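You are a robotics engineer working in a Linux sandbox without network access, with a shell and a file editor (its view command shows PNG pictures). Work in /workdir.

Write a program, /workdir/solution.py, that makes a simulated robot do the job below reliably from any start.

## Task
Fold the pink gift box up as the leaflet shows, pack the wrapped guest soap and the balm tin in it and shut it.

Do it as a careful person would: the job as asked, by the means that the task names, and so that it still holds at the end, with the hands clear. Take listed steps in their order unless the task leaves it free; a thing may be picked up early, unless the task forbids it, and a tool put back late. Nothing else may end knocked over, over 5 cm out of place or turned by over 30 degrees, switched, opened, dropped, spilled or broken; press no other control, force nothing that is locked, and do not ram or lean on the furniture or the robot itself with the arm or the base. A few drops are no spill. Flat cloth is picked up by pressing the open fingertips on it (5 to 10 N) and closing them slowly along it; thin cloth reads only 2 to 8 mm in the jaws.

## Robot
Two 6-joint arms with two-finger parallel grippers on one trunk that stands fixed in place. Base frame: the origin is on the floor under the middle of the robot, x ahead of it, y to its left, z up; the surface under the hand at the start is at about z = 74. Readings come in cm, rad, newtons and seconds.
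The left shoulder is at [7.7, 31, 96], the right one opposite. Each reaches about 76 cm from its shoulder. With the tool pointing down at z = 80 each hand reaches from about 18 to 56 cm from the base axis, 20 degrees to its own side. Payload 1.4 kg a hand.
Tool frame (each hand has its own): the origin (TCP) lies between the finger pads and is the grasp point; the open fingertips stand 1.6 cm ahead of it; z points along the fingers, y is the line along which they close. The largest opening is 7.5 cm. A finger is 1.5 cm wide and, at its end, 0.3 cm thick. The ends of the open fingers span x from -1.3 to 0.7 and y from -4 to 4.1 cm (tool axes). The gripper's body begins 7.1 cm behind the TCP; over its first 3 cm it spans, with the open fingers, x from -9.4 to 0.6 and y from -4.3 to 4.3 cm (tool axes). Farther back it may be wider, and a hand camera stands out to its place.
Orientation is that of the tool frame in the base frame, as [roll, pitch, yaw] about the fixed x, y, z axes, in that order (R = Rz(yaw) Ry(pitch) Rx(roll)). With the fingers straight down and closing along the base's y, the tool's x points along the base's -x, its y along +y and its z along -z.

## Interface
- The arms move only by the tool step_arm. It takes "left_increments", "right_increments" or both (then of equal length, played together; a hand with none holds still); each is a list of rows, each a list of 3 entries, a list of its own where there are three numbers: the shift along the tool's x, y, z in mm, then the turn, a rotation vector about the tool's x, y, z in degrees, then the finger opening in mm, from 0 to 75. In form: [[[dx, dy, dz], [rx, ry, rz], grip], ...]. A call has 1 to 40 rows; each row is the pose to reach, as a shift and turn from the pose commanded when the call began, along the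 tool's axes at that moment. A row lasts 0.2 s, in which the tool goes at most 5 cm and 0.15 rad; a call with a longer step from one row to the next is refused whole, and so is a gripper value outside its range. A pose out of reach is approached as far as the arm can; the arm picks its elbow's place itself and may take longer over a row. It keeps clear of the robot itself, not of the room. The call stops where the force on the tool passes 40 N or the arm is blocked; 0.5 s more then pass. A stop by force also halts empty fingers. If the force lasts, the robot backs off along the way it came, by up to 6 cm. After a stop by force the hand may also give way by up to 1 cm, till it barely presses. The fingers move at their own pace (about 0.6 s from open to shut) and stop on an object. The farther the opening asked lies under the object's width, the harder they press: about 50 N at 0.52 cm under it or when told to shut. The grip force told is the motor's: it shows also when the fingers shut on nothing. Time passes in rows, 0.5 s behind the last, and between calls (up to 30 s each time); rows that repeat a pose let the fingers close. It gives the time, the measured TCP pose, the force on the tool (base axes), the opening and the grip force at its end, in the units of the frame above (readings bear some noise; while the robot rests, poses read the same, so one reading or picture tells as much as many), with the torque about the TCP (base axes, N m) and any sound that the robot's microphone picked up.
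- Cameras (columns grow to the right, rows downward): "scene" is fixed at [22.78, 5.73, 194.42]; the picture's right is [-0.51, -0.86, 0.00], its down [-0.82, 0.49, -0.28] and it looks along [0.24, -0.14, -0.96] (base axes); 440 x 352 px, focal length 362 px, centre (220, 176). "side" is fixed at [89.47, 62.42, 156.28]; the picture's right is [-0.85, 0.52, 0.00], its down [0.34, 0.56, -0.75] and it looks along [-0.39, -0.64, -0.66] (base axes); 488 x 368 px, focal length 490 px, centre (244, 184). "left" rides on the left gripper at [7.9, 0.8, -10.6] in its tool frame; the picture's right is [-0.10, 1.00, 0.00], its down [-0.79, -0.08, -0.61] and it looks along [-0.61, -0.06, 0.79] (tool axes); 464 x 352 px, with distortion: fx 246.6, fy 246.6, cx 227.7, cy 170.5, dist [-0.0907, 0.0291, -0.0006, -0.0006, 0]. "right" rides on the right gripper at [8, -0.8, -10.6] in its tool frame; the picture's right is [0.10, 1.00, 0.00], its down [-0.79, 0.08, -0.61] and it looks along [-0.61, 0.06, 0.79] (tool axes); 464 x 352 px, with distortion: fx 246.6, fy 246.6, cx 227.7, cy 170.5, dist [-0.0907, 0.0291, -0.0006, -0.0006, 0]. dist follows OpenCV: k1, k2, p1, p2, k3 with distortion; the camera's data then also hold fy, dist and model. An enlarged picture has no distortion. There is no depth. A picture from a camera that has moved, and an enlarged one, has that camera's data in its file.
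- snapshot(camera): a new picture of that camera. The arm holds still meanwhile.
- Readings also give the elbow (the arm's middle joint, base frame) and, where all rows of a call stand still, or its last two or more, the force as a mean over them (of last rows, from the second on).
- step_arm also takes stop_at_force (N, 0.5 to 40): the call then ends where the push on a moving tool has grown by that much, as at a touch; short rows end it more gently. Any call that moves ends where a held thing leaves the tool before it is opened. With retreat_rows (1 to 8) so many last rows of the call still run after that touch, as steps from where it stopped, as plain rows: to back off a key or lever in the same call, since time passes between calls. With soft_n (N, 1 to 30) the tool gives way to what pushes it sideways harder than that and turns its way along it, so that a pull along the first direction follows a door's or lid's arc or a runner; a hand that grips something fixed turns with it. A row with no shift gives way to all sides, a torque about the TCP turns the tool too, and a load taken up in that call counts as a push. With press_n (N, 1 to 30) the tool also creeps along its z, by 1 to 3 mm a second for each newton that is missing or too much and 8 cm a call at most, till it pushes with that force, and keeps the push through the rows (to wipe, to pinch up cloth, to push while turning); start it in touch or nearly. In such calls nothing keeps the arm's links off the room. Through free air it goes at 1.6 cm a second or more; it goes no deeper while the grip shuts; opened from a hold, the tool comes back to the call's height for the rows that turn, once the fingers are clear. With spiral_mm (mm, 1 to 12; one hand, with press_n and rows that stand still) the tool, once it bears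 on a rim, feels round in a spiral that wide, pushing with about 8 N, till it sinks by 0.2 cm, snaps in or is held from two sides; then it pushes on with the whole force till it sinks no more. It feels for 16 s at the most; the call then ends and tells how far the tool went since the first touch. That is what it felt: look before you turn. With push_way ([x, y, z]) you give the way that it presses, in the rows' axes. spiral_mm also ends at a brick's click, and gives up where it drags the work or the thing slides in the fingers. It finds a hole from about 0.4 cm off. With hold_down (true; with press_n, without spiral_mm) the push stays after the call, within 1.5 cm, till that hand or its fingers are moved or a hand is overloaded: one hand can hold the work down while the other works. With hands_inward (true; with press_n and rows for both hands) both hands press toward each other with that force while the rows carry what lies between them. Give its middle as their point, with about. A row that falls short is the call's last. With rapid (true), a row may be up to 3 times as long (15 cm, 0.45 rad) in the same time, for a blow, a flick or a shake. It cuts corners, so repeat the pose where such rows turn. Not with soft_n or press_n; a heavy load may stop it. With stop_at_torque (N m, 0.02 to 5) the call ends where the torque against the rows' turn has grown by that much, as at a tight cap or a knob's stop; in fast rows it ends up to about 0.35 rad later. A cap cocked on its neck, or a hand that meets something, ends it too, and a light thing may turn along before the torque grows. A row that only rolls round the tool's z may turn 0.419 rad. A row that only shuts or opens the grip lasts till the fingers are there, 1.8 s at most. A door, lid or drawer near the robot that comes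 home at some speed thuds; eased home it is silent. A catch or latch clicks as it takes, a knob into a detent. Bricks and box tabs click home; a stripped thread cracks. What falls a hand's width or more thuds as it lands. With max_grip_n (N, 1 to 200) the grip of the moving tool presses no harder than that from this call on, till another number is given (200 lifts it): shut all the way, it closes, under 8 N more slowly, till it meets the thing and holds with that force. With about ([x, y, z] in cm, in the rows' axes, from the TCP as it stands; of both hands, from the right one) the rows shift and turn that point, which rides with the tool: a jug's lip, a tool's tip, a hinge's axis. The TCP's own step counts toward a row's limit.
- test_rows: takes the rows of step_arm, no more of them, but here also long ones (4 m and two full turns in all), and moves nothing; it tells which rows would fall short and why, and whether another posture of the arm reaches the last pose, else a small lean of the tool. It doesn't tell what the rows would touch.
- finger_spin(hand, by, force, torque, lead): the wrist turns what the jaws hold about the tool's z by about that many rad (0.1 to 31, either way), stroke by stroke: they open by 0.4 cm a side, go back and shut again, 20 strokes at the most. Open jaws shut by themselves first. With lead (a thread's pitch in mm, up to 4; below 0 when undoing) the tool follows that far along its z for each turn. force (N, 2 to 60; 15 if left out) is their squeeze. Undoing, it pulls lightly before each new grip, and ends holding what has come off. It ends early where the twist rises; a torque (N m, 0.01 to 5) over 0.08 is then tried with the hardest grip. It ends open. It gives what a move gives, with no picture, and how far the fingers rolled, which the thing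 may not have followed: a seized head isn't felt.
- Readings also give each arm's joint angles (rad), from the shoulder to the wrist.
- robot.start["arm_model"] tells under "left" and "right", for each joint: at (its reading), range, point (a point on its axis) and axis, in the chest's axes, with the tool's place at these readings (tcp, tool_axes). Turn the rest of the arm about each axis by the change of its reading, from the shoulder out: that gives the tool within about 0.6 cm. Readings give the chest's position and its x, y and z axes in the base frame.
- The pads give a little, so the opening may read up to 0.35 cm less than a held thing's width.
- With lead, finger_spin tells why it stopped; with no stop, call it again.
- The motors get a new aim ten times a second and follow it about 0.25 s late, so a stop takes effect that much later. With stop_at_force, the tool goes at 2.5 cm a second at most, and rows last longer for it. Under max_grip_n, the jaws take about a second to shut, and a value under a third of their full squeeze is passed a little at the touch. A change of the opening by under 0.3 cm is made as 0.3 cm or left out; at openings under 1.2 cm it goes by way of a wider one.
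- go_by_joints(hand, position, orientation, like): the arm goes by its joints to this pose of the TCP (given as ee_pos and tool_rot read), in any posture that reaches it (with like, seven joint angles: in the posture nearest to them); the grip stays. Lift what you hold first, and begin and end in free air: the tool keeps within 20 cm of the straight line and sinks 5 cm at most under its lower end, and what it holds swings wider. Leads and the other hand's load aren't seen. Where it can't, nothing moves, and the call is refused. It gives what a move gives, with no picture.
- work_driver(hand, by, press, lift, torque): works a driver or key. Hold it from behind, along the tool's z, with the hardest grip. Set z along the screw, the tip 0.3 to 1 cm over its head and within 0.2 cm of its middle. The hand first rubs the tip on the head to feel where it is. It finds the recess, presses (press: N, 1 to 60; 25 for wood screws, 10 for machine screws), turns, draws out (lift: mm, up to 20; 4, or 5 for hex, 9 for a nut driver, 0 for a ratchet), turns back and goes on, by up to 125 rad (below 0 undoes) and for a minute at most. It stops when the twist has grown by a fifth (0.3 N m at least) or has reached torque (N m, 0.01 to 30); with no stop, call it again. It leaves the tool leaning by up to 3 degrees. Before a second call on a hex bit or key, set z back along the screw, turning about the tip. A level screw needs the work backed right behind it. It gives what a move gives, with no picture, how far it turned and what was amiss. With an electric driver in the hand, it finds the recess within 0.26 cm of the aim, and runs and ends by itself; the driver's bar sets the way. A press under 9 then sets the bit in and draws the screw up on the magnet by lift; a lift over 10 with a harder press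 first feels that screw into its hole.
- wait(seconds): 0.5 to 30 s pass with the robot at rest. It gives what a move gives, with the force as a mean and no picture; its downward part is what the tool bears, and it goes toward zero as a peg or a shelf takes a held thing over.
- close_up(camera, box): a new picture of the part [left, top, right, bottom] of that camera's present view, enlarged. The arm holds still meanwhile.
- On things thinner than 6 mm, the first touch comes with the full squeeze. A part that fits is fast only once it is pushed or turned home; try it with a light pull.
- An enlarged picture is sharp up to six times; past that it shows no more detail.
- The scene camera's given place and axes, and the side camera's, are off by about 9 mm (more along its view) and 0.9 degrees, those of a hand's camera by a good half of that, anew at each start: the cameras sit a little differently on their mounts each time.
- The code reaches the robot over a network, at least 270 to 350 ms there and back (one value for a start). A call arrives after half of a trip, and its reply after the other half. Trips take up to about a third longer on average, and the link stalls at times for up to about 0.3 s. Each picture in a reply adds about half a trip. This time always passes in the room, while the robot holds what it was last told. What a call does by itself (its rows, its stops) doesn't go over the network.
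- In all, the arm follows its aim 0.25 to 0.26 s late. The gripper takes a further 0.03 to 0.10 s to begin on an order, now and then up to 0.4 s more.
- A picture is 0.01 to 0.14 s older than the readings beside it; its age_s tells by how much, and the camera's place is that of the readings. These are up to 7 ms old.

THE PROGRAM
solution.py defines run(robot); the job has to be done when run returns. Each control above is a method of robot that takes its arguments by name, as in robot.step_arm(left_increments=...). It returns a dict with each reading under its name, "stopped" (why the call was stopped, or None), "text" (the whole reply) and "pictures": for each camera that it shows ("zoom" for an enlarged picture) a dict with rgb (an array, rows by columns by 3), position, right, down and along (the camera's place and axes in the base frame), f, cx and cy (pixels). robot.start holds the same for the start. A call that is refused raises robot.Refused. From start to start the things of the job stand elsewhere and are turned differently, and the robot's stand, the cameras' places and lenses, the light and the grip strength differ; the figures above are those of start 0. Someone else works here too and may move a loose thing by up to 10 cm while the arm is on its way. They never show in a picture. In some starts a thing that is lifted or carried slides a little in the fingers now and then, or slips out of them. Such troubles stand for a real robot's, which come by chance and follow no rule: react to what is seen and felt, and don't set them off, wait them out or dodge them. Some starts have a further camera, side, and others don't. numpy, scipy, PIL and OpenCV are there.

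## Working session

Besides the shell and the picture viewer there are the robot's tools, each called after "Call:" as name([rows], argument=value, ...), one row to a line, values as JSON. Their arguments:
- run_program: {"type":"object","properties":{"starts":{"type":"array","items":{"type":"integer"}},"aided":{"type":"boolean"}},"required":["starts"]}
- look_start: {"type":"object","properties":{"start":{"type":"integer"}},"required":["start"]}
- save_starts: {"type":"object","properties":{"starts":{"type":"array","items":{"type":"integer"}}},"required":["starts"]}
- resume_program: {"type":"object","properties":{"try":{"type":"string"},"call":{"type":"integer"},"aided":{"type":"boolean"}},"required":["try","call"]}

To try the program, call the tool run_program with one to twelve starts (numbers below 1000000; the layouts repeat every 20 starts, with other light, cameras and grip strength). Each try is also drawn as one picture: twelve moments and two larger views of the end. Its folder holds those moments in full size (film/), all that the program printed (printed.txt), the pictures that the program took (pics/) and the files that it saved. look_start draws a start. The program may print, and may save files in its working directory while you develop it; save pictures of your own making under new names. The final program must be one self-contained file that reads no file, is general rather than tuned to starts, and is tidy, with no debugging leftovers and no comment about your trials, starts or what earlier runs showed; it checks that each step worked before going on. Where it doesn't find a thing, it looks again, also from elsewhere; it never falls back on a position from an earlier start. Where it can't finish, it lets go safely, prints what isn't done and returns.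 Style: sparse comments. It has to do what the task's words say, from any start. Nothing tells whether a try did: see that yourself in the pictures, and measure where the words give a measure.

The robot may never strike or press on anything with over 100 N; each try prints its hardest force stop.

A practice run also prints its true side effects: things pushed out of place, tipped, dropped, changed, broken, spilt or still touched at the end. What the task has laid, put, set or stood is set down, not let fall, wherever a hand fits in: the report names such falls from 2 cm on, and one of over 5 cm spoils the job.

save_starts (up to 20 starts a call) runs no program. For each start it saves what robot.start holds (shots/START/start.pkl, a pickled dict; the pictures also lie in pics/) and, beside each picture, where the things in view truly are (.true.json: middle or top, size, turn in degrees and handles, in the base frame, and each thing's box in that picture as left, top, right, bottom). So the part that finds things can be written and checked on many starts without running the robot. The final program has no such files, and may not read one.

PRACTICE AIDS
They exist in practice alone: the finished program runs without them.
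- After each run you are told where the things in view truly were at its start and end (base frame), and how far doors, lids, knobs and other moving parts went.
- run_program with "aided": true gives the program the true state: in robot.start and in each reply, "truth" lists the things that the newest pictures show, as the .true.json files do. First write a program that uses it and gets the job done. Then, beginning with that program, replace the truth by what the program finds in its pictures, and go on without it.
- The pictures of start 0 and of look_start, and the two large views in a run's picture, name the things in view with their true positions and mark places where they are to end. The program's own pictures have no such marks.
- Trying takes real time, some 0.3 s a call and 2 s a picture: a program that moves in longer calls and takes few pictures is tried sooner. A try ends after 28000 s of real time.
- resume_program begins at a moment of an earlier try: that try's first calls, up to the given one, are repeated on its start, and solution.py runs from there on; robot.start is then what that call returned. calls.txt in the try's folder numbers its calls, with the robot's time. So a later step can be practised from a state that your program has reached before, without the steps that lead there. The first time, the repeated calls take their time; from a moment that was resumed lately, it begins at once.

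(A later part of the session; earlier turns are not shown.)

Call:
run_program(starts=[2,9,13,0,1,3], aided=true)

```text
start 2: the program ran to its end; ended at 1732 s after 690 calls; force stops 1, the hardest at 40 N; side effects: none; picture: runs/088_start2/film.png
truly, at the start (base frame, cm): pink gift box middle [27.4, -5.3, 74.1], turned -94.0 degrees; wrapped guest soap middle [41.5, 20.9, 75.4], turned 155.0 degrees; pink gift box inside top [27.8, -5.4, 74.3], turned -94.0 degrees; balm tin middle [33.0, 24.9, 75.3], turned 155.0 degrees; pink gift box front wall middle [18.4, -4.8, 74.1], turned to 0.0 degrees (shut 90.0, open 0.0); pink gift box back wall middle [36.4, -5.9, 74.1], turned to -0.0 degrees (shut 90.0, open 0.0); pink gift box left outer wall middle [28.1, 6.9, 74.1], turned to -0.0 degrees (shut 90.0, open 0.0); pink gift box left front ear middle [19.2, 6.2, 74.1], turned to -0.0 degrees (shut 90.0, open 0.0); pink gift box right outer wall middle [26.6, -17.6, 74.1], turned to -0.0 degrees (shut 90.0, open 0.0); pink gift box left back ear middle [37.0, 5.1, 74.1], turned to 0.0 degrees (shut 90.0, open 0.0); pink gift box right front ear middle [17.8, -15.8, 74.1], turned to -0.0 degrees (shut 90.0, open 0.0); pink gift box left wall top middle [28.4, 10.6, 74.1], turned to 0.0 degrees (shut 90.0, open 0.0); pink gift box right back ear middle [35.6, -16.9, 74.1], turned to 0.0 degrees (shut 90.0, open 0.0); pink gift box right wall top middle [26.4, -21.3, 74.1], turned to 0.0 degrees (shut 90.0, open 0.0); bamboo tray middle [37.7, 22.7, 74.6], turned 155.0 degrees; pink gift box lid middle [45.3, -6.5, 74.1], turned to -0.0 degrees (shut 90.0, open 0.0)
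truly, at the end (base frame, cm): pink gift box middle [36.7, -27.3, 74.2], turned -88.0 degrees; wrapped guest soap middle [41.5, 20.9, 75.4], turned 155.0 degrees; pink gift box inside top [37.1, -27.3, 74.3], turned -88.0 degrees; balm tin middle [33.0, 24.9, 75.3], turned 155.0 degrees; pink gift box right front ear middle [33.2, -35.8, 77.9], turned to 93.9 degrees (shut 90.0, open 0.0); pink gift box right back ear middle [44.8, -37.5, 77.1], turned to 36.7 degrees (shut 90.0, open 0.0); pink gift box right wall top middle [37.4, -43.3, 74.2], turned to -0.2 degrees (shut 90.0, open 0.0); pink gift box right outer wall middle [37.3, -39.5, 74.2], turned to 0.0 degrees (shut 90.0, open 0.0); pink gift box right inner wall middle [37.6, -46.9, 74.2], turned to 0.1 degrees (shut 90.0, open 0.0); pink gift box right lid wing middle [53.6, -36.8, 80.0], turned to 0.0 degrees (shut 90.0, open 0.0); pink gift box front wall middle [30.4, -27.6, 77.5], turned to 77.6 degrees (shut 90.0, open 0.0); pink gift box left inner wall middle [35.9, -7.7, 74.2], turned to -0.1 degrees (shut 90.0, open 0.0); pink gift box left wall top middle [36.1, -11.3, 74.2], turned to -0.1 degrees (shut 90.0, open 0.0); pink gift box back wall middle [45.3, -26.9, 75.9], turned to 31.8 degrees (shut 90.0, open 0.0); pink gift box lid middle [53.2, -26.6, 80.0], turned to -7.2 degrees (shut 90.0, open 0.0); pink gift box left back ear middle [43.5, -18.5, 78.0], turned to 90.4 degrees (shut 90.0, open 0.0)
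truly, parts that move: pink gift box front wall turns from 90 (shut) to 0 (open) degrees: 0 at the start, 0 to 145.7 on the way, 77.6 at the end; pink gift box back wall turns from 90 (shut) to 0 (open) degrees: -0 at the start, -0 to 150.6 on the way, 31.8 at the end; pink gift box left outer wall turns from 90 (shut) to 0 (open) degrees: -0 at the start, -0 to 0.5 on the way, 0.1 at the end; pink gift box left front ear turns from 90 (shut) to 0 (open) degrees: -0 at the start, -20.5 to 164.1 on the way, 89.2 at the end; pink gift box right outer wall turns from 90 (shut) to 0 (open) degrees: -0 at the start, -0 to 0.3 on the way, 0 at the end; pink gift box left back ear turns from 90 (shut) to 0 (open) degrees: 0 at the start, -40 to 172 on the way, 90.4 at the end; pink gift box right front ear turns from 90 (shut) to 0 (open) degrees: -0 at the start, -20.5 to 172 on the way, 93.9 at the end; pink gift box left wall top turns from 90 (shut) to 0 (open) degrees: 0 at the start, -0.1 to 0 on the way, -0.1 at the end
Trying again, as a move was cut short
FAILED fold ear (back earR) did not work fold_ear back earR t=1730 n=690 cpu=827 {('raise_wall', 'front'): 2, ('fold_ear', 'front earL'): 2, ('fold_ear', 'back earL'): 2, ('fold_ear', 'front earR'): 2, ('fold_ear', 'back earR'): 6}

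start 9: the program ran to its end; ended at 1507 s after 635 calls; force stops 0; side effects: none; picture: runs/088_start9/film.png
truly, at the start (base frame, cm): pink gift box middle [28.6, -15.4, 74.1], turned -91.0 degrees; wrapped guest soap middle [29.9, 18.9, 75.4], turned 57.0 degrees; pink gift box inside top [29.0, -15.4, 74.3], turned -91.0 degrees; balm tin middle [35.0, 26.7, 75.3], turned 57.0 degrees; pink gift box left inner wall middle [29.1, 4.3, 74.1], turned to 0.0 degrees (shut 90.0, open 0.0); bamboo tray middle [32.2, 22.4, 74.6], turned 57.0 degrees; pink gift box left wall top middle [29.0, 0.6, 74.1], turned to 0.0 degrees (shut 90.0, open 0.0); pink gift box left outer wall middle [28.9, -3.1, 74.1], turned to -0.0 degrees (shut 90.0, open 0.0); pink gift box left back ear middle [37.8, -4.6, 74.1], turned to 0.0 degrees (shut 90.0, open 0.0); pink gift box right inner wall middle [28.1, -35.0, 74.1], turned to 0.0 degrees (shut 90.0, open 0.0); pink gift box left front ear middle [19.9, -4.2, 74.1], turned to -0.0 degrees (shut 90.0, open 0.0); pink gift box right wall top middle [28.2, -31.4, 74.1], turned to 0.0 degrees (shut 90.0, open 0.0); pink gift box left lid wing middle [46.8, -5.6, 74.1], turned to 0.0 degrees (shut 90.0, open 0.0); pink gift box right outer wall middle [28.3, -27.6, 74.1], turned to -0.0 degrees (shut 90.0, open 0.0); pink gift box right front ear middle [19.4, -26.2, 74.1], turned to -0.0 degrees (shut 90.0, open 0.0); pink gift box right back ear middle [37.2, -26.6, 74.1], turned to 0.0 degrees (shut 90.0, open 0.0)
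truly, at the end (base frame, cm): pink gift box middle [19.9, -12.3, 79.8], turned -81.0 degrees; wrapped guest soap middle [29.9, 18.9, 75.4], turned 57.0 degrees; pink gift box inside top [20.1, -12.2, 79.4], turned -81.0 degrees; balm tin middle [35.0, 26.7, 75.3], turned 57.0 degrees; pink gift box right front ear middle [24.3, -20.3, 83.7], turned to 87.5 degrees (shut 90.0, open 0.0); pink gift box front wall middle [22.5, -11.9, 86.2], turned to 83.5 degrees (shut 90.0, open 0.0); pink gift box right wall top middle [22.6, -28.0, 79.8], turned to 1.3 degrees (shut 90.0, open 0.0); pink gift box right outer wall middle [22.0, -24.3, 79.8], turned to 0.9 degrees (shut 90.0, open 0.0); pink gift box right inner wall middle [23.4, -31.6, 79.8], turned to 1.2 degrees (shut 90.0, open 0.0); pink gift box left front ear middle [21.6, -3.3, 83.7], turned to 86.8 degrees (shut 90.0, open 0.0); pink gift box right back ear middle [25.2, -20.2, 76.8], turned to 86.0 degrees (shut 90.0, open 0.0); pink gift box left wall top middle [23.4, 1.4, 80.5], turned to 51.4 degrees (shut 90.0, open 0.0); pink gift box left outer wall middle [20.8, -1.0, 80.1], turned to 51.8 degrees (shut 90.0, open 0.0); pink gift box left inner wall middle [25.1, -1.7, 80.6], turned to 61.7 degrees (shut 90.0, open 0.0); pink gift box right lid wing middle [34.4, -20.3, 74.3], turned to -0.0 degrees (shut 90.0, open 0.0); pink gift box left back ear middle [22.4, -3.1, 76.8], turned to 86.8 degrees (shut 90.0, open 0.0)
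truly, parts that move: pink gift box left inner wall turns from 90 (shut) to 0 (open) degrees: 0 at the start, -0.1 to 110.6 on the way, 61.7 at the end; pink gift box left wall top turns from 90 (shut) to 0 (open) degrees: 0 at the start, 0 to 99.3 on the way, 51.4 at the end; pink gift box left outer wall turns from 90 (shut) to 0 (open) degrees: -0 at the start, -0 to 90.8 on the way, 51.8 at the end; pink gift box left back ear turns from 90 (shut) to 0 (open) degrees: 0 at the start, -50.7 to 172 on the way, 86.8 at the end; pink gift box right inner wall turns from 90 (shut) to 0 (open) degrees: 0 at the start, 0 to 1.2 on the way, 1.2 at the end; pink gift box left front ear turns from 90 (shut) to 0 (open) degrees: -0 at the start, -19.1 to 172 on the way, 86.8 at the end; pink gift box right wall top turns from 90 (shut) to 0 (open) degrees: 0 at the start, 0 to 1.3 on the way, 1.3 at the end; pink gift box left lid wing turns from 90 (shut) to 0 (open) degrees: 0 at the start, 0 to 5.1 on the way, 1 at the end
FAILED the box was not seen clearly pinch_side innerL t=1506 n=635 cpu=281 {('fold_ear', 'front earL'): 2}

start 13: the program ran to its end; ended at 3022 s after 1197 calls; force stops 0; side effects: gift tray was pushed out of place; picture: runs/088_start13/film.png
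truly, at the start (base frame, cm): pink gift box middle [33.6, -28.9, 74.1], turned -63.0 degrees; wrapped guest soap middle [36.8, 8.2, 75.4], turned -23.0 degrees; pink gift box inside top [34.0, -28.7, 74.3], turned -63.0 degrees; balm tin middle [45.5, 4.5, 75.3], turned -23.0 degrees; pink gift box front wall middle [25.6, -32.9, 74.1], turned to 0.0 degrees (shut 90.0, open 0.0); pink gift box left front ear middle [20.7, -23.0, 74.1], turned to -0.0 degrees (shut 90.0, open 0.0); pink gift box left outer wall middle [28.1, -17.9, 74.1], turned to -0.0 degrees (shut 90.0, open 0.0); pink gift box left wall top middle [26.5, -14.6, 74.1], turned to -0.0 degrees (shut 90.0, open 0.0); pink gift box back wall middle [41.7, -24.8, 74.1], turned to -0.0 degrees (shut 90.0, open 0.0); pink gift box right front ear middle [30.6, -42.7, 74.1], turned to -0.0 degrees (shut 90.0, open 0.0); pink gift box left back ear middle [36.7, -15.0, 74.1], turned to 0.0 degrees (shut 90.0, open 0.0); pink gift box right outer wall middle [39.1, -39.8, 74.1], turned to -0.0 degrees (shut 90.0, open 0.0); pink gift box left inner wall middle [24.8, -11.3, 74.1], turned to 0.0 degrees (shut 90.0, open 0.0); pink gift box right back ear middle [46.5, -34.7, 74.1], turned to 0.0 degrees (shut 90.0, open 0.0); pink gift box right wall top middle [40.8, -43.2, 74.1], turned to 0.0 degrees (shut 90.0, open 0.0); pink gift box lid middle [49.7, -20.8, 74.1], turned to -0.0 degrees (shut 90.0, open 0.0)
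truly, at the end (base frame, cm): pink gift box middle [42.1, -19.3, 74.1], turned -86.0 degrees; pink gift box inside top [42.5, -19.3, 74.3], turned -86.0 degrees; pink gift box right wall top middle [42.6, -27.8, 81.0], turned to 88.9 degrees (shut 90.0, open 0.0); pink gift box right front ear middle [39.5, -28.0, 77.4], turned to 89.5 degrees (shut 90.0, open 0.0); pink gift box right outer wall middle [42.7, -28.2, 77.6], turned to 89.6 degrees (shut 90.0, open 0.0); pink gift box right lid wing middle [42.8, -27.0, 78.2], turned to 89.1 degrees (shut 90.0, open 0.0); pink gift box right inner wall middle [42.6, -27.5, 77.6], turned to 90.5 degrees (shut 90.0, open 0.0); pink gift box right back ear middle [45.7, -27.6, 77.4], turned to 89.5 degrees (shut 90.0, open 0.0); pink gift box lid middle [42.1, -19.3, 80.7], turned to 91.5 degrees (shut 90.0, open 0.0); pink gift box front wall middle [36.4, -19.7, 77.5], turned to 89.4 degrees (shut 90.0, open 0.0); pink gift box tuck flap middle [36.7, -19.7, 77.4], turned to 88.1 degrees (shut 90.0, open 0.0); pink gift box back wall middle [47.7, -19.0, 77.6], turned to 90.9 degrees (shut 90.0, open 0.0); pink gift box left wall top middle [41.5, -10.8, 80.9], turned to 92.0 degrees (shut 90.0, open 0.0); pink gift box left lid wing middle [41.8, -11.7, 78.2], turned to 90.3 degrees (shut 90.0, open 0.0); pink gift box left front ear middle [38.4, -11.0, 77.4], turned to 89.5 degrees (shut 90.0, open 0.0); pink gift box left inner wall middle [41.6, -11.2, 77.6], turned to 87.4 degrees (shut 90.0, open 0.0)
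truly, parts that move: pink gift box front wall turns from 90 (shut) to 0 (open) degrees: 0 at the start, 0 to 143.1 on the way, 89.4 at the end; pink gift box left front ear turns from 90 (shut) to 0 (open) degrees: -0 at the start, -14.1 to 165.1 on the way, 89.5 at the end; pink gift box left outer wall turns from 90 (shut) to 0 (open) degrees: -0 at the start, -9.9 to 91.1 on the way, 89.6 at the end; pink gift box left wall top turns from 90 (shut) to 0 (open) degrees: -0 at the start, -0.2 to 99.7 on the way, 92 at the end; pink gift box back wall turns from 90 (shut) to 0 (open) degrees: -0 at the start, -0 to 150.7 on the way, 90.9 at the end; pink gift box right front ear turns from 90 (shut) to 0 (open) degrees: -0 at the start, -14.1 to 167.6 on the way, 89.5 at the end; pink gift box left back ear turns from 90 (shut) to 0 (open) degrees: 0 at the start, -40.4 to 172 on the way, 89.5 at the end; pink gift box right outer wall turns from 90 (shut) to 0 (open) degrees: -0 at the start, -0.2 to 90.4 on the way, 89.6 at the end
Trying again, as the right hand was held up
DONE None t=3022 n=1197 cpu=740 {('fold_ear', 'front earL'): 2, ('fold_wing', 'wingL'): 2, ('lower_lid', 'lid'): 2}

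start 0: the program ran to its end; ended at 2550 s after 1109 calls; force stops 0; side effects: none; picture: runs/088_start0/film.png
truly, at the start (base frame, cm): pink gift box middle [34.4, -16.0, 74.1], turned -79.0 degrees; wrapped guest soap middle [47.0, 21.3, 75.4], turned -112.0 degrees; pink gift box inside top [34.8, -15.9, 74.3], turned -79.0 degrees; balm tin middle [43.5, 12.5, 75.3], turned -112.0 degrees; pink gift box back wall middle [43.3, -14.3, 74.1], turned to -0.0 degrees (shut 90.0, open 0.0); pink gift box front wall middle [25.5, -17.7, 74.1], turned to 0.0 degrees (shut 90.0, open 0.0); pink gift box right outer wall middle [36.7, -28.0, 74.1], turned to -0.0 degrees (shut 90.0, open 0.0); pink gift box right back ear middle [45.2, -25.1, 74.1], turned to 0.0 degrees (shut 90.0, open 0.0); pink gift box left outer wall middle [32.1, -3.9, 74.1], turned to -0.0 degrees (shut 90.0, open 0.0); pink gift box left back ear middle [41.1, -3.5, 74.1], turned to 0.0 degrees (shut 90.0, open 0.0); pink gift box right front ear middle [27.7, -28.5, 74.1], turned to -0.0 degrees (shut 90.0, open 0.0); pink gift box right wall top middle [37.4, -31.7, 74.1], turned to 0.0 degrees (shut 90.0, open 0.0); pink gift box left front ear middle [23.6, -6.8, 74.1], turned to -0.0 degrees (shut 90.0, open 0.0); pink gift box lid middle [52.0, -12.6, 74.1], turned to -0.0 degrees (shut 90.0, open 0.0); pink gift box left wall top middle [31.4, -0.3, 74.1], turned to 0.0 degrees (shut 90.0, open 0.0); pink gift box right inner wall middle [38.1, -35.3, 74.1], turned to 0.0 degrees (shut 90.0, open 0.0)
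truly, at the end (base frame, cm): pink gift box middle [40.9, -13.3, 74.1], turned -87.0 degrees; wrapped guest soap middle [40.3, -10.3, 75.3], turned -178.0 degrees; pink gift box inside top [41.3, -13.2, 74.3], turned -87.0 degrees; balm tin middle [40.3, -17.0, 75.2], turned -159.0 degrees; pink gift box right wall top middle [41.3, -21.8, 81.0], turned to 89.8 degrees (shut 90.0, open 0.0); pink gift box right front ear middle [38.1, -21.9, 77.4], turned to 89.5 degrees (shut 90.0, open 0.0); pink gift box right outer wall middle [41.3, -22.1, 77.6], turned to 89.6 degrees (shut 90.0, open 0.0); pink gift box right inner wall middle [41.3, -21.4, 77.6], turned to 89.6 degrees (shut 90.0, open 0.0); pink gift box right lid wing middle [41.4, -21.0, 78.2], turned to 89.1 degrees (shut 90.0, open 0.0); pink gift box right back ear middle [44.4, -21.6, 77.4], turned to 89.5 degrees (shut 90.0, open 0.0); pink gift box lid middle [40.9, -13.3, 80.7], turned to 91.5 degrees (shut 90.0, open 0.0); pink gift box front wall middle [35.2, -13.5, 77.5], turned to 89.3 degrees (shut 90.0, open 0.0); pink gift box tuck flap middle [35.5, -13.5, 77.4], turned to 88.1 degrees (shut 90.0, open 0.0); bamboo tray middle [45.4, 17.4, 74.6], turned -112.0 degrees; pink gift box back wall middle [46.5, -13.0, 77.6], turned to 90.9 degrees (shut 90.0, open 0.0)
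truly, parts that move: pink gift box back wall turns from 90 (shut) to 0 (open) degrees: -0 at the start, -0 to 152.1 on the way, 90.9 at the end; pink gift box front wall turns from 90 (shut) to 0 (open) degrees: 0 at the start, 0 to 144.8 on the way, 89.3 at the end; pink gift box right outer wall turns from 90 (shut) to 0 (open) degrees: -0 at the start, -0 to 90.4 on the way, 89.6 at the end; pink gift box right back ear turns from 90 (shut) to 0 (open) degrees: 0 at the start, -44.9 to 172 on the way, 89.5 at the end; pink gift box left outer wall turns from 90 (shut) to 0 (open) degrees: -0 at the start, -0.4 to 90.6 on the way, 89.6 at the end; pink gift box left back ear turns from 90 (shut) to 0 (open) degrees: 0 at the start, -44.9 to 171.3 on the way, 89.5 at the end; pink gift box right front ear turns from 90 (shut) to 0 (open) degrees: -0 at the start, -18.1 to 172 on the way, 89.5 at the end; pink gift box right wall top turns from 90 (shut) to 0 (open) degrees: 0 at the start, 0 to 98.8 on the way, 89.8 at the end
Trying again, as a move was cut short
DONE None t=2549 n=1109 cpu=426 {('fold_ear', 'front earL'): 2, ('roll_side', 'innerL'): 2, ('pack', 'tin'): 2, ('fold_wing', 'wingL'): 2, ('fold_wing', 'wingR'): 2}

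start 1: the program ran to its end; ended at 2564 s after 1122 calls; force stops 0; side effects: none; picture: runs/088_start1/film.png
truly, at the start (base frame, cm): pink gift box middle [36.3, -14.6, 74.1], turned -77.0 degrees; wrapped guest soap middle [44.2, 16.7, 75.4], turned 73.0 degrees; pink gift box inside top [36.7, -14.5, 74.3], turned -77.0 degrees; balm tin middle [47.0, 25.7, 75.3], turned 73.0 degrees; pink gift box front wall middle [27.5, -16.6, 74.1], turned to 0.0 degrees (shut 90.0, open 0.0); pink gift box left front ear middle [25.0, -5.9, 74.1], turned to -0.0 degrees (shut 90.0, open 0.0); pink gift box left outer wall middle [33.4, -2.6, 74.1], turned to -0.0 degrees (shut 90.0, open 0.0); pink gift box left wall top middle [32.6, 1.0, 74.1], turned to 0.0 degrees (shut 90.0, open 0.0); pink gift box back wall middle [45.1, -12.5, 74.1], turned to -0.0 degrees (shut 90.0, open 0.0); pink gift box right front ear middle [30.1, -27.3, 74.1], turned to -0.0 degrees (shut 90.0, open 0.0); pink gift box left back ear middle [42.4, -1.8, 74.1], turned to 0.0 degrees (shut 90.0, open 0.0); pink gift box right outer wall middle [39.1, -26.5, 74.1], turned to -0.0 degrees (shut 90.0, open 0.0); pink gift box left inner wall middle [31.7, 4.6, 74.1], turned to 0.0 degrees (shut 90.0, open 0.0); pink gift box right back ear middle [47.5, -23.2, 74.1], turned to 0.0 degrees (shut 90.0, open 0.0); pink gift box right wall top middle [40.0, -30.1, 74.1], turned to 0.0 degrees (shut 90.0, open 0.0); pink gift box lid middle [53.7, -10.4, 74.1], turned to -0.0 degrees (shut 90.0, open 0.0)
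truly, at the end (base frame, cm): pink gift box middle [38.6, -14.5, 74.1], turned -90.0 degrees; wrapped guest soap middle [38.3, -11.5, 75.3], turned 91.0 degrees; pink gift box inside top [39.0, -14.5, 74.3], turned -90.0 degrees; balm tin middle [38.8, -18.8, 75.2], turned 39.0 degrees; pink gift box right wall top middle [38.6, -23.0, 81.0], turned to 88.9 degrees (shut 90.0, open 0.0); pink gift box right front ear middle [35.5, -23.0, 77.4], turned to 89.5 degrees (shut 90.0, open 0.0); pink gift box right outer wall middle [38.6, -23.3, 77.6], turned to 89.6 degrees (shut 90.0, open 0.0); pink gift box right inner wall middle [38.6, -22.6, 77.6], turned to 90.5 degrees (shut 90.0, open 0.0); pink gift box right lid wing middle [38.8, -22.2, 78.2], turned to 89.1 degrees (shut 90.0, open 0.0); pink gift box right back ear middle [41.7, -23.0, 77.4], turned to 89.5 degrees (shut 90.0, open 0.0); bamboo tray middle [45.5, 20.7, 74.6], turned 73.0 degrees; pink gift box lid middle [38.6, -14.5, 80.7], turned to 91.5 degrees (shut 90.0, open 0.0); pink gift box front wall middle [32.9, -14.5, 77.5], turned to 89.3 degrees (shut 90.0, open 0.0); pink gift box tuck flap middle [33.2, -14.5, 77.4], turned to 88.1 degrees (shut 90.0, open 0.0); pink gift box back wall middle [44.2, -14.4, 77.6], turned to 90.9 degrees (shut 90.0, open 0.0); pink gift box left wall top middle [38.5, -5.9, 80.9], turned to 93.0 degrees (shut 90.0, open 0.0)
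truly, parts that move: pink gift box front wall turns from 90 (shut) to 0 (open) degrees: 0 at the start, 0 to 144.2 on the way, 89.3 at the end; pink gift box left front ear turns from 90 (shut) to 0 (open) degrees: -0 at the start, -17.2 to 166.6 on the way, 89.5 at the end; pink gift box left outer wall turns from 90 (shut) to 0 (open) degrees: -0 at the start, -0 to 90.8 on the way, 89.6 at the end; pink gift box left wall top turns from 90 (shut) to 0 (open) degrees: 0 at the start, -0.3 to 99.5 on the way, 93 at the end; pink gift box back wall turns from 90 (shut) to 0 (open) degrees: -0 at the start, -0 to 154.3 on the way, 90.9 at the end; pink gift box right front ear turns from 90 (shut) to 0 (open) degrees: -0 at the start, -17.2 to 166.2 on the way, 89.5 at the end; pink gift box left back ear turns from 90 (shut) to 0 (open) degrees: 0 at the start, -53.9 to 172 on the way, 89.5 at the end; pink gift box right outer wall turns from 90 (shut) to 0 (open) degrees: -0 at the start, -0 to 90.4 on the way, 89.6 at the end
Trying again, as the box has moved
Trying again, as the left hand was held up
DONE None t=2564 n=1122 cpu=508 {('raise_wall', 'front'): 2, ('roll_side', 'innerR'): 2, ('fold_wing', 'wingL'): 4, ('fold_wing', 'wingR'): 3}

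start 3: the program ran to its end; ended at 1918 s after 868 calls; force stops 0; side effects: none; picture: runs/088_start3/film.png
truly, at the start (base frame, cm): pink gift box middle [39.4, -16.0, 74.1], turned -78.0 degrees; wrapped guest soap middle [48.6, 22.3, 75.4], turned -36.0 degrees; pink gift box inside top [39.7, -16.0, 74.3], turned -78.0 degrees; balm tin middle [56.3, 16.8, 75.3], turned -36.0 degrees; pink gift box front wall middle [30.5, -17.9, 74.1], turned to 0.0 degrees (shut 90.0, open 0.0); pink gift box left front ear middle [28.3, -7.2, 74.1], turned to -0.0 degrees (shut 90.0, open 0.0); pink gift box left outer wall middle [36.8, -4.1, 74.1], turned to -0.0 degrees (shut 90.0, open 0.0); pink gift box left wall top middle [36.0, -0.4, 74.1], turned to 0.0 degrees (shut 90.0, open 0.0); pink gift box right front ear middle [33.0, -28.7, 74.1], turned to -0.0 degrees (shut 90.0, open 0.0); pink gift box left inner wall middle [35.2, 3.2, 74.1], turned to 0.0 degrees (shut 90.0, open 0.0); pink gift box back wall middle [48.2, -14.1, 74.1], turned to -0.0 degrees (shut 90.0, open 0.0); pink gift box right outer wall middle [42.0, -28.0, 74.1], turned to -0.0 degrees (shut 90.0, open 0.0); pink gift box left back ear middle [45.7, -3.4, 74.1], turned to 0.0 degrees (shut 90.0, open 0.0); pink gift box right wall top middle [42.7, -31.7, 74.1], turned to 0.0 degrees (shut 90.0, open 0.0); pink gift box right back ear middle [50.4, -24.9, 74.1], turned to 0.0 degrees (shut 90.0, open 0.0); pink gift box right inner wall middle [43.5, -35.2, 74.1], turned to 0.0 degrees (shut 90.0, open 0.0)
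truly, at the end (base frame, cm): pink gift box middle [31.9, -7.3, 74.1], turned -88.0 degrees; wrapped guest soap middle [30.6, -4.5, 75.3], turned 4.0 degrees; pink gift box inside top [32.3, -7.3, 74.3], turned -88.0 degrees; balm tin middle [29.3, -11.4, 75.2], turned -73.0 degrees; pink gift box right wall top middle [32.2, -15.8, 80.9], turned to 90.4 degrees (shut 90.0, open 0.0); pink gift box right outer wall middle [32.2, -16.1, 77.6], turned to 89.6 degrees (shut 90.0, open 0.0); pink gift box right front ear middle [29.0, -15.9, 77.5], turned to 89.5 degrees (shut 90.0, open 0.0); pink gift box right lid wing middle [32.3, -15.0, 78.7], turned to 90.0 degrees (shut 90.0, open 0.0); pink gift box right back ear middle [35.4, -15.7, 77.5], turned to 89.5 degrees (shut 90.0, open 0.0); pink gift box right inner wall middle [32.2, -15.4, 77.6], turned to 89.0 degrees (shut 90.0, open 0.0); bamboo tray middle [52.1, 19.9, 74.6], turned -36.0 degrees; pink gift box lid middle [32.2, -7.3, 81.2], turned to 88.4 degrees (shut 90.0, open 0.0); pink gift box tuck flap middle [26.6, -7.5, 78.4], turned to 90.8 degrees (shut 90.0, open 0.0); pink gift box front wall middle [26.2, -7.5, 77.5], turned to 88.8 degrees (shut 90.0, open 0.0); pink gift box back wall middle [37.6, -7.1, 77.6], turned to 89.1 degrees (shut 90.0, open 0.0)
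truly, parts that move: pink gift box front wall turns from 90 (shut) to 0 (open) degrees: 0 at the start, 0 to 144 on the way, 88.8 at the end; pink gift box left front ear turns from 90 (shut) to 0 (open) degrees: -0 at the start, -17.1 to 161.3 on the way, 89.5 at the end; pink gift box left outer wall turns from 90 (shut) to 0 (open) degrees: -0 at the start, -0 to 95.7 on the way, 89.6 at the end; pink gift box left wall top turns from 90 (shut) to 0 (open) degrees: 0 at the start, 0 to 99.3 on the way, 92.4 at the end; pink gift box right front ear turns from 90 (shut) to 0 (open) degrees: -0 at the start, -17.1 to 172 on the way, 89.5 at the end; pink gift box left inner wall turns from 90 (shut) to 0 (open) degrees: 0 at the start, -0.1 to 104 on the way, 86.7 at the end; pink gift box back wall turns from 90 (shut) to 0 (open) degrees: -0 at the start, -0 to 153.4 on the way, 89.1 at the end; pink gift box right outer wall turns from 90 (shut) to 0 (open) degrees: -0 at the start, -0 to 90.4 on the way, 89.6 at the end
DONE None t=1918 n=868 cpu=270 {}
```

```bash
cd /workdir; for s in 0 1 3 13; do ./lg.py "088:$s" 'fold_wing|lower_lid|tuck|press_lid' 200 full | sed 's/room \[[^]]*\] \[[^]]*\]//' | cut -c1-190; done
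```

```text
== 088_start0
crease_wall back  44 61 74 88 101 114 128 136 lag0.5 142 lag0.7 145/4 145/-3 145/-12 145/-21 146/-9 146/-6 146/-6 lag0.8 149 151 152 138 106 89 89 89 lag0.9  => back=89 lid=-6 tuck=-1 beL=-2
fold_wing wingL  2 19 29 36 19 19 46 47 46 45 44 44 44 lag3.4  => back=91 lid=2 wL=23 x=34.1 y=-15.7 yaw=13.1 [n912]
fold_wing wingL  23 51 70 100 119 138 154 167 140 120 106 91 lag0.9  => back=89 lid=-1 wL=87 [n939]
fold_wing wingR  0 16 15 11 22 22 17 14 10 19 22 22 22 lag2.6  => back=91 lid=13 wR=10 x=32.2 yaw=-0.2 [n968]
fold_wing wingR  MOVED [-0.4 0 1] err [-0.2 0.1 0.9] 13 27 39 46 103 119 134 149 165 140 122 108 94 lag1.4  => lid=9 wR=86 [n999]
lower_lid lid carry [40 -14 0]  => x=39.5 y=-14.0 [n1015]
 10/-1 29/4 44/4 59/4 73/4 86/4 70/3 51/2 51/2 lag0.4  => back=91 lid=49 tuck=2 wR=88 [n1041]
crease_tuck tuck  49/2 59/2 73/2 84/3 88/13 88/29 87/46 88/47 66/92 54/97 46/102 45/87 47/56 47/55 lag2.0  => back=89 lid=47 tuck=55 [n1074]
tuck_in tuck  47/55 57/64 58/83 57/101 55/120 57/124 65/117 72/106 80/98 lag1.8 91/88 92/88 92/88 92/88 92/88 lag2.8  => front=89 back=91 lid=92 tuck=88 x=40.2 [n1105]
 => 
== 088_start1
crease_wall back  43 60 75 88 102 115 126 139 lag0.6 143 lag0.6 147/4 148/-7 148/-17 148/-26 148/-12 148/-9 148/-9 lag0.6 150 153 154 138 108 90 90 90 lag1.1  => back=90 lid=-8 tuck=-1 beL=-
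fold_wing wingL  3 11 9 7 9 39 40 39 35 39 41 40 38 lag1.5  => back=91 lid=-3 wL=20 x=34.8 y=-7.4 yaw=7.5 [n844]
fold_wing wingL  21 41 55 30 40 45 46 47 43 42 38 33 lag2.1  => lid=4 wL=27 tL=92 iL=88 x=33.1 y=-7.9 yaw=17.9 [n874]
fold_wing wingL  28 47 47 27 26 28 31 27 lag4.7 !! back off  => tuck=1 tL=94 iL=86 x=33.8 y=-8.4 yaw=16.0 [n901]
fold_wing wingL  27 50 71 103 119 135 152 160 142 120 107 92 lag0.8  => back=89 lid=-3 wL=85 [n929]
fold_wing wingR  6 12 12 10 17 27 29 26 25 25 26 26 26 lag2.8  => back=91 lid=4 tuck=-1 wR=12 x=31.5 y=-8.9 yaw=-3.0 [n957]
fold_wing wingR  12 25 44 47 28 27 32 34 30 29 28 26 24 lag2.4  => wR=22 x=29.3 y=-8.0 yaw=-14.7 [n984]
fold_wing wingR carry [40 -14 0]  => x=39.2 y=-14.0 yaw=0.0 [n1002]
 25 53 76 99 117 131 143 152 143 125 112 94 lag0.8  => lid=-2 wR=81 [n1031]
lower_lid lid  3/0 19/1 26/9 44/5 58/5 72/4 85/4 69/3 51/2 51/2 lag0.7  => back=91 lid=47 tuck=2 wL=88 wR=88 [n1056]
crease_tuck tuck  47/2 58/2 72/2 83/3 89/13 88/30 88/44 76/84 66/89 56/92 48/98 46/83 47/54 47/52 lag1.0  => back=89 tuck=52 [n1087]
tuck_in tuck  47/52 55/67 56/84 55/104 52/121 54/127 62/121 70/110 75/100 lag1.6 90/89 92/88 92/88 92/88 92/88 lag2.2  => back=91 lid=92 tuck=88 [n1118]
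 => 
== 088_start3
crease_wall back  44 59 76 89 102 114 125 138 lag0.6 143 lag0.3 146/3 146/-5 146/-15 146/-24 146/-11 146/-8 147/-8 lag0.6 150 153 153 136 105 89 89 89 lag1.0  => back=89 lid=-8 tuck=-1 beL=-
fold_wing wingL  2 20 35 59 104 121 141 158 172 150 127 114 98 lag0.7  => lid=-4 wL=90 [n751]
fold_wing wingR  7 26 43 62 98 121 133 154 172 149 126 112 96 lag1.0  => lid=-2 wR=90 [n779]
lower_lid lid  MOVED [0.3 -0.1 -0.2] err [0.4 0 0.3] -1/-1 15/3 28/4 43/4 58/4 73/4 87/4 70/3 49/2 47/2 lag0.5  => back=91 lid=47 tuck=2 [n805]
crease_tuck tuck  47/2 58/2 72/2 83/2 89/12 88/28 88/44 79/73 67/85 56/90 47/98 46/81 48/52 48/51 lag1.0  => back=89 tuck=51 [n834]
tuck_in tuck  48/51 58/58 58/78 58/96 57/114 59/118 68/113 74/104 73/98 lag1.5 79/96 92/88 92/88 92/88 92/88 lag1.9 err864 wR-15 x+0.4  => front=85 lid=88 tuck=91 x=32.3 y=-7.5 [n864]
 => 
== 088_start13
 40 62 77 89 101 115 126 136 lag0.5 141 lag0.5 145/2 145/-4 145/-13 145/-21 145/-9 145/-7 145/-7 lag0.7 149 151 151 136 106 88 88 88 lag0.7  => back=88 lid=-6 tuck=-1 beL=-18 beR=-18 y=-21.9
fold_wing wingL  1 22 27 41 36 39 43 43 43 43 40 37 34 lag2.4  => lid=1 wL=22 x=28.9 y=-10.6 yaw=8.5 [n976]
fold_wing wingL carry [40 -14 0]  => x=39.6 y=-13.4 yaw=1.2 [n991]
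 22 58 77 101 118 138 156 172 144 123 110 95 lag1.2  => back=89 lid=-2 wL=91 [n1019]
fold_wing wingR  6 23 42 62 95 116 134 150 170 150 126 111 94 lag0.7  => wR=89 [n1050]
lower_lid lid carry [38 -14 12]  => x=38.1 y=-13.7 yaw=12.4 [n1066]
 1/-1 16/3 23/4 23/6 lag4.9 !! back off  => back=91 lid=10 tuck=2 [n1089]
lower_lid lid carry [40 -20 0]  => x=40.1 y=-19.8 yaw=0.9 [n1105]
 11/2 29/4 44/4 58/4 73/4 85/4 69/3 49/2 46/2 lag0.3  => lid=46 [n1132]
crease_tuck tuck  46/2 60/2 74/2 86/3 88/17 88/34 86/55 78/81 69/89 58/93 50/100 48/84 48/60 48/53 lag0.8  => lid=48 tuck=53 [n1163]
tuck_in tuck  49/53 58/61 59/80 58/100 56/124 58/126 66/116 74/106 76/100 lag1.2 92/88 92/88 92/88 92/88 92/88 lag3.0  => lid=92 tuck=88 x=41.2 [n1194]
 => 
```

```bash
cd /workdir && for s in 2 9; do ./lg.py "088:$s" - 230 full | sed 's/room \[\([^]]*\)\] \[[^]]*\]/r[\1]/' | cut -c1-290 | tail -n +3; done
```

```text
drag [37 -12 -100]  => x=33.5 y=-19.2 yaw=-66.7 [n74]
drag [37 -12 -100]  => x=34.5 y=-12.1 yaw=-97.8 [n87]
r[0.6 0.8 2 0.9] 0 0 0 0 0 0 0 0 0 0 0 0 0 0 1 1 6 18 38 58 80 100 74 44 44 lag1.1  => back=44 [n128]
crease_wall back r[1.1 1 2 0.5] 44 60 75 88 101 114 127 137 lag0.6 142 lag0.4 145/0 145/-4 145/-14 145/-23 145/-9 145/-8 145/-8 lag0.6 148 151 151 135 108 88 88 88 lag0.8  => back=88 lid=-7 tuck=-1 beL=-18 beR=-18 y=-10.1 [n173]
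raise_wall front r[1.9 2.8 0.3 -0] 0 0 0 0 1 1 1 1 1 1 1 1 1 2 2 6 [198]>> stopped in row 2 (right hand): the force on the tool passed its limit at 40 N (the readings are from after the 1 lag0.7 !! back off => back=82 x=35.1 y=-10.6 [n212]
raise_wall front drag [41 -16 -62]  => back=78 x=39.1 y=-15.2 yaw=-65.9 [n226]
r[1.5 1.1 0.3 -0] 0 0 0 0 1 1 1 1 1 1 1 1 1 4 3 6 18 31 43 51 77 97 69 48 48 lag1.6  => front=48 [n267]
crease_wall front r[1.8 2.6 1.1 1.4] 48 53 71 89 99 113 126 139 lag1.0 143 lag1.1 145 146 139 112 86 86 86 lag1.2  => front=86 feL=-7 feR=-7 x=40.1 y=-17.7 yaw=-60.0 [n301]
fold_ear front earL carry [38 -21 0]  => x=38.4 y=-20.8 yaw=-0.0 [n318]
r[2.8 1.1 2 0.9] -7 26 49 81 105 125 138 163 141 119 104 85 lag0.8  => front=75 feL=85 [n345]
fold_ear back earL r[0.6 2.7 1.3 0.4] -12 20 38 52 65 79 94 107 119 103 80 72 65 61 lag1.7  => back=61 beL=61 beR=-10 x=38.8 yaw=-2.1 [n376]
fold_ear back earL r[1.3 2.5 2 0.6] 63 77 101 118 137 161 172 150 127 113 95 lag0.8  => back=58 beL=91 [n403]
fold_ear front earR r[2 1 2 0.8] -4 2 23 41 78 110 130 151 172 149 126 109 90 lag0.7  => feR=90 [n433]
fold_ear back earR r[0.6 3.1 1.8 -0.1] -1 24 48 54 62 76 86 82 78 62 44 44 44 44 lag1.4  => back=37 beR=44 x=39.5 y=-20.3 yaw=3.2 [n466]
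fold_ear back earR carry [36 -21 0]  => front=86 back=40 x=37.2 y=-21.0 yaw=1.4 [n481]
carry [36 -21 0]  => tuck=0 [n499]
r[1.5 1.6 1 -0.2] 45 68 83 93 76 48 34 34 38 38 38 lag1.1 err526 front+12 back-14 feR-90  => front=84 back=32 feL=80 beR=38 [n526]
fold_ear front earR r[1.3 1.7 2 1.4] MOVED [-0.4 0.1 -3] err [-0.6 -0.1 -1.9] 90 90 90 90 109 133 148 172 145 124 108 94 lag0.8  => front=74 back=35 feR=94 [n555]
fold_ear back earR carry [36 -27 0]  => front=86 x=36.5 y=-26.9 [n572]
r[1.2 1.1 0.7 -0.1] 46 63 49 49 49 40 19 37 37 37 37 37 lag1.3  => front=80 feL=78 yaw=3.8 [n601]
fold_ear back earR r[1.1 1.3 0.7 -0.3] 54 71 48 48 48 43 40 36 33 37 37 37 lag1.5  => back=32 feL=72 [n632]
fold_ear back earR r[0.5 2.8 0.6 -0.4] 41 65 48 48 48 48 31 37 37 37 37 37 lag1.5 err661 front+15 back-11 feL-69 feR-93  => feL=66 [n661]
fold_ear front earL r[1.6 1.1 2 1] MOVED [-0.3 -0.3 -1.1] err [-0.4 -0.2 -1.6] 66 66 71 93 115 132 142 164 143 124 106 89 lag1.9  => front=78 feL=89 [n690]
fold_ear back earR => 
drag [39 -12 -100]  => x=36.5 y=-20.8 yaw=-69.4 [n77]
drag [39 -12 -100]  => x=37.5 y=-12.9 yaw=-96.9 [n94]
drag [39 -12 -100]  => x=38.4 y=-12.1 yaw=-100.5 [n108]
r[0.8 1.6 2 0.9] 0 0 0 0 0 0 0 0 0 0 0 0 0 0 0 1 7 17 36 58 79 100 74 44 44 lag1.0  => back=44 [n148]
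crease_wall back r[1 2.1 2 0.5] 44 59 75 88 101 113 126 136 lag0.5 142 lag0.4 146/1 146/-5 146/-13 147/-23 146/-10 147/-7 147/-7 lag0.6 150 152 153 136 110 90 90 90 lag1.0  => back=90 lid=-6 tuck=-1 beL=-24 beR=-24 y=-10.4 [n194]
raise_wall front drag [41 -16 -74]  => back=83 x=40.6 y=-14.8 yaw=-72.1 [n208]
r[1.1 2.1 2 -0] 0 0 0 0 1 1 1 1 1 1 1 1 1 2 2 5 15 36 44 54 75 94 70 46 46 lag1.8  => front=46 back=79 y=-15.2 yaw=-74.4 [n248]
crease_wall front r[1.4 3.5 1.3 1.5] 46 54 73 90 100 112 128 136 lag1.0 142 lag1.0 144 145 140 116 85 85 85 lag1.0  => front=85 feL=-6 feR=-6 y=-16.6 [n282]
fold_ear front earL carry [38 -21 0]  => x=38.5 y=-20.8 yaw=-1.0 [n297]
r[2.8 1 2 1.2] -6 17 30 30 13 13 13 14 15 17 13 16 lag3.4  => feL=13 x=40.5 y=-21.8 yaw=-17.5 [n324]
fold_ear front earL r[1.8 2.2 2 0.9] 13 33 50 77 96 118 146 172 148 122 102 91 lag1.0  => front=74 feL=91 [n351]
fold_ear back earL carry [36 -24 0]  => front=85 x=36.9 y=-23.9 yaw=0.5 [n368]
r[0.8 2.1 1.3 0.4] -16 22 38 53 74 95 114 138 157 172 147 122 110 93 lag1.1  => back=76 beL=93 [n398]
fold_ear front earR r[1.5 1.3 1.6 1.3] -6 24 51 80 107 127 146 169 143 119 105 89 lag0.6  => front=72 beL=90 feR=88 [n426]
fold_ear back earR carry [36 -21 0]  => front=86 x=36.4 y=-21.5 yaw=-1.0 [n441]
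r[0.8 2.4 1.2 -0.1] -8 22 33 57 76 96 117 135 148 165 142 125 113 96 lag0.7  => back=65 beR=87 [n472]
raise_side outerL r[2.6 3 2 0.6] 0 0 0 0 1 1 1 1 1 1 1 1 1 1 1 2 7 18 36 57 79 91 73 45 45 lag0.8  => oL=45 tL=4 [n513]
roll_side innerL carry [36 -15 0]  => y=-15.5 [n528]
r[0.6 0.9 1.5 0.2] 45/4/1 45/4/1 45/4/1 45/4/1 45/4/1 45/4/1 45/4/1 lag0.7 45/4/1 69/4/1 90/10/6 90/34/13 90/73/12 90/98/10 90/99/19 90/99/34 90/99/48 90/92/71 90/86/78 lag1.4  => front=89 back=91 oL=90 tL=69 iL=109 [n578]
lock_side topL  => front=86 [n597]
pinch_side innerL err616 lid+70 tuck-17 feL-33 beL-108 wL+83 oL+21 tL+61 beR-106 wR+85 oR+102 tR+83 x+6.1 y+1.0 yaw+2.3 UNCLEAR err622 back-85 lid+6 feL-19 beL-87 wL+109 oL+29 feR-25 beR-86 wR+96 oR+80 tR+26 x+5.4 y+1.6 yaw-2.3  => 
```

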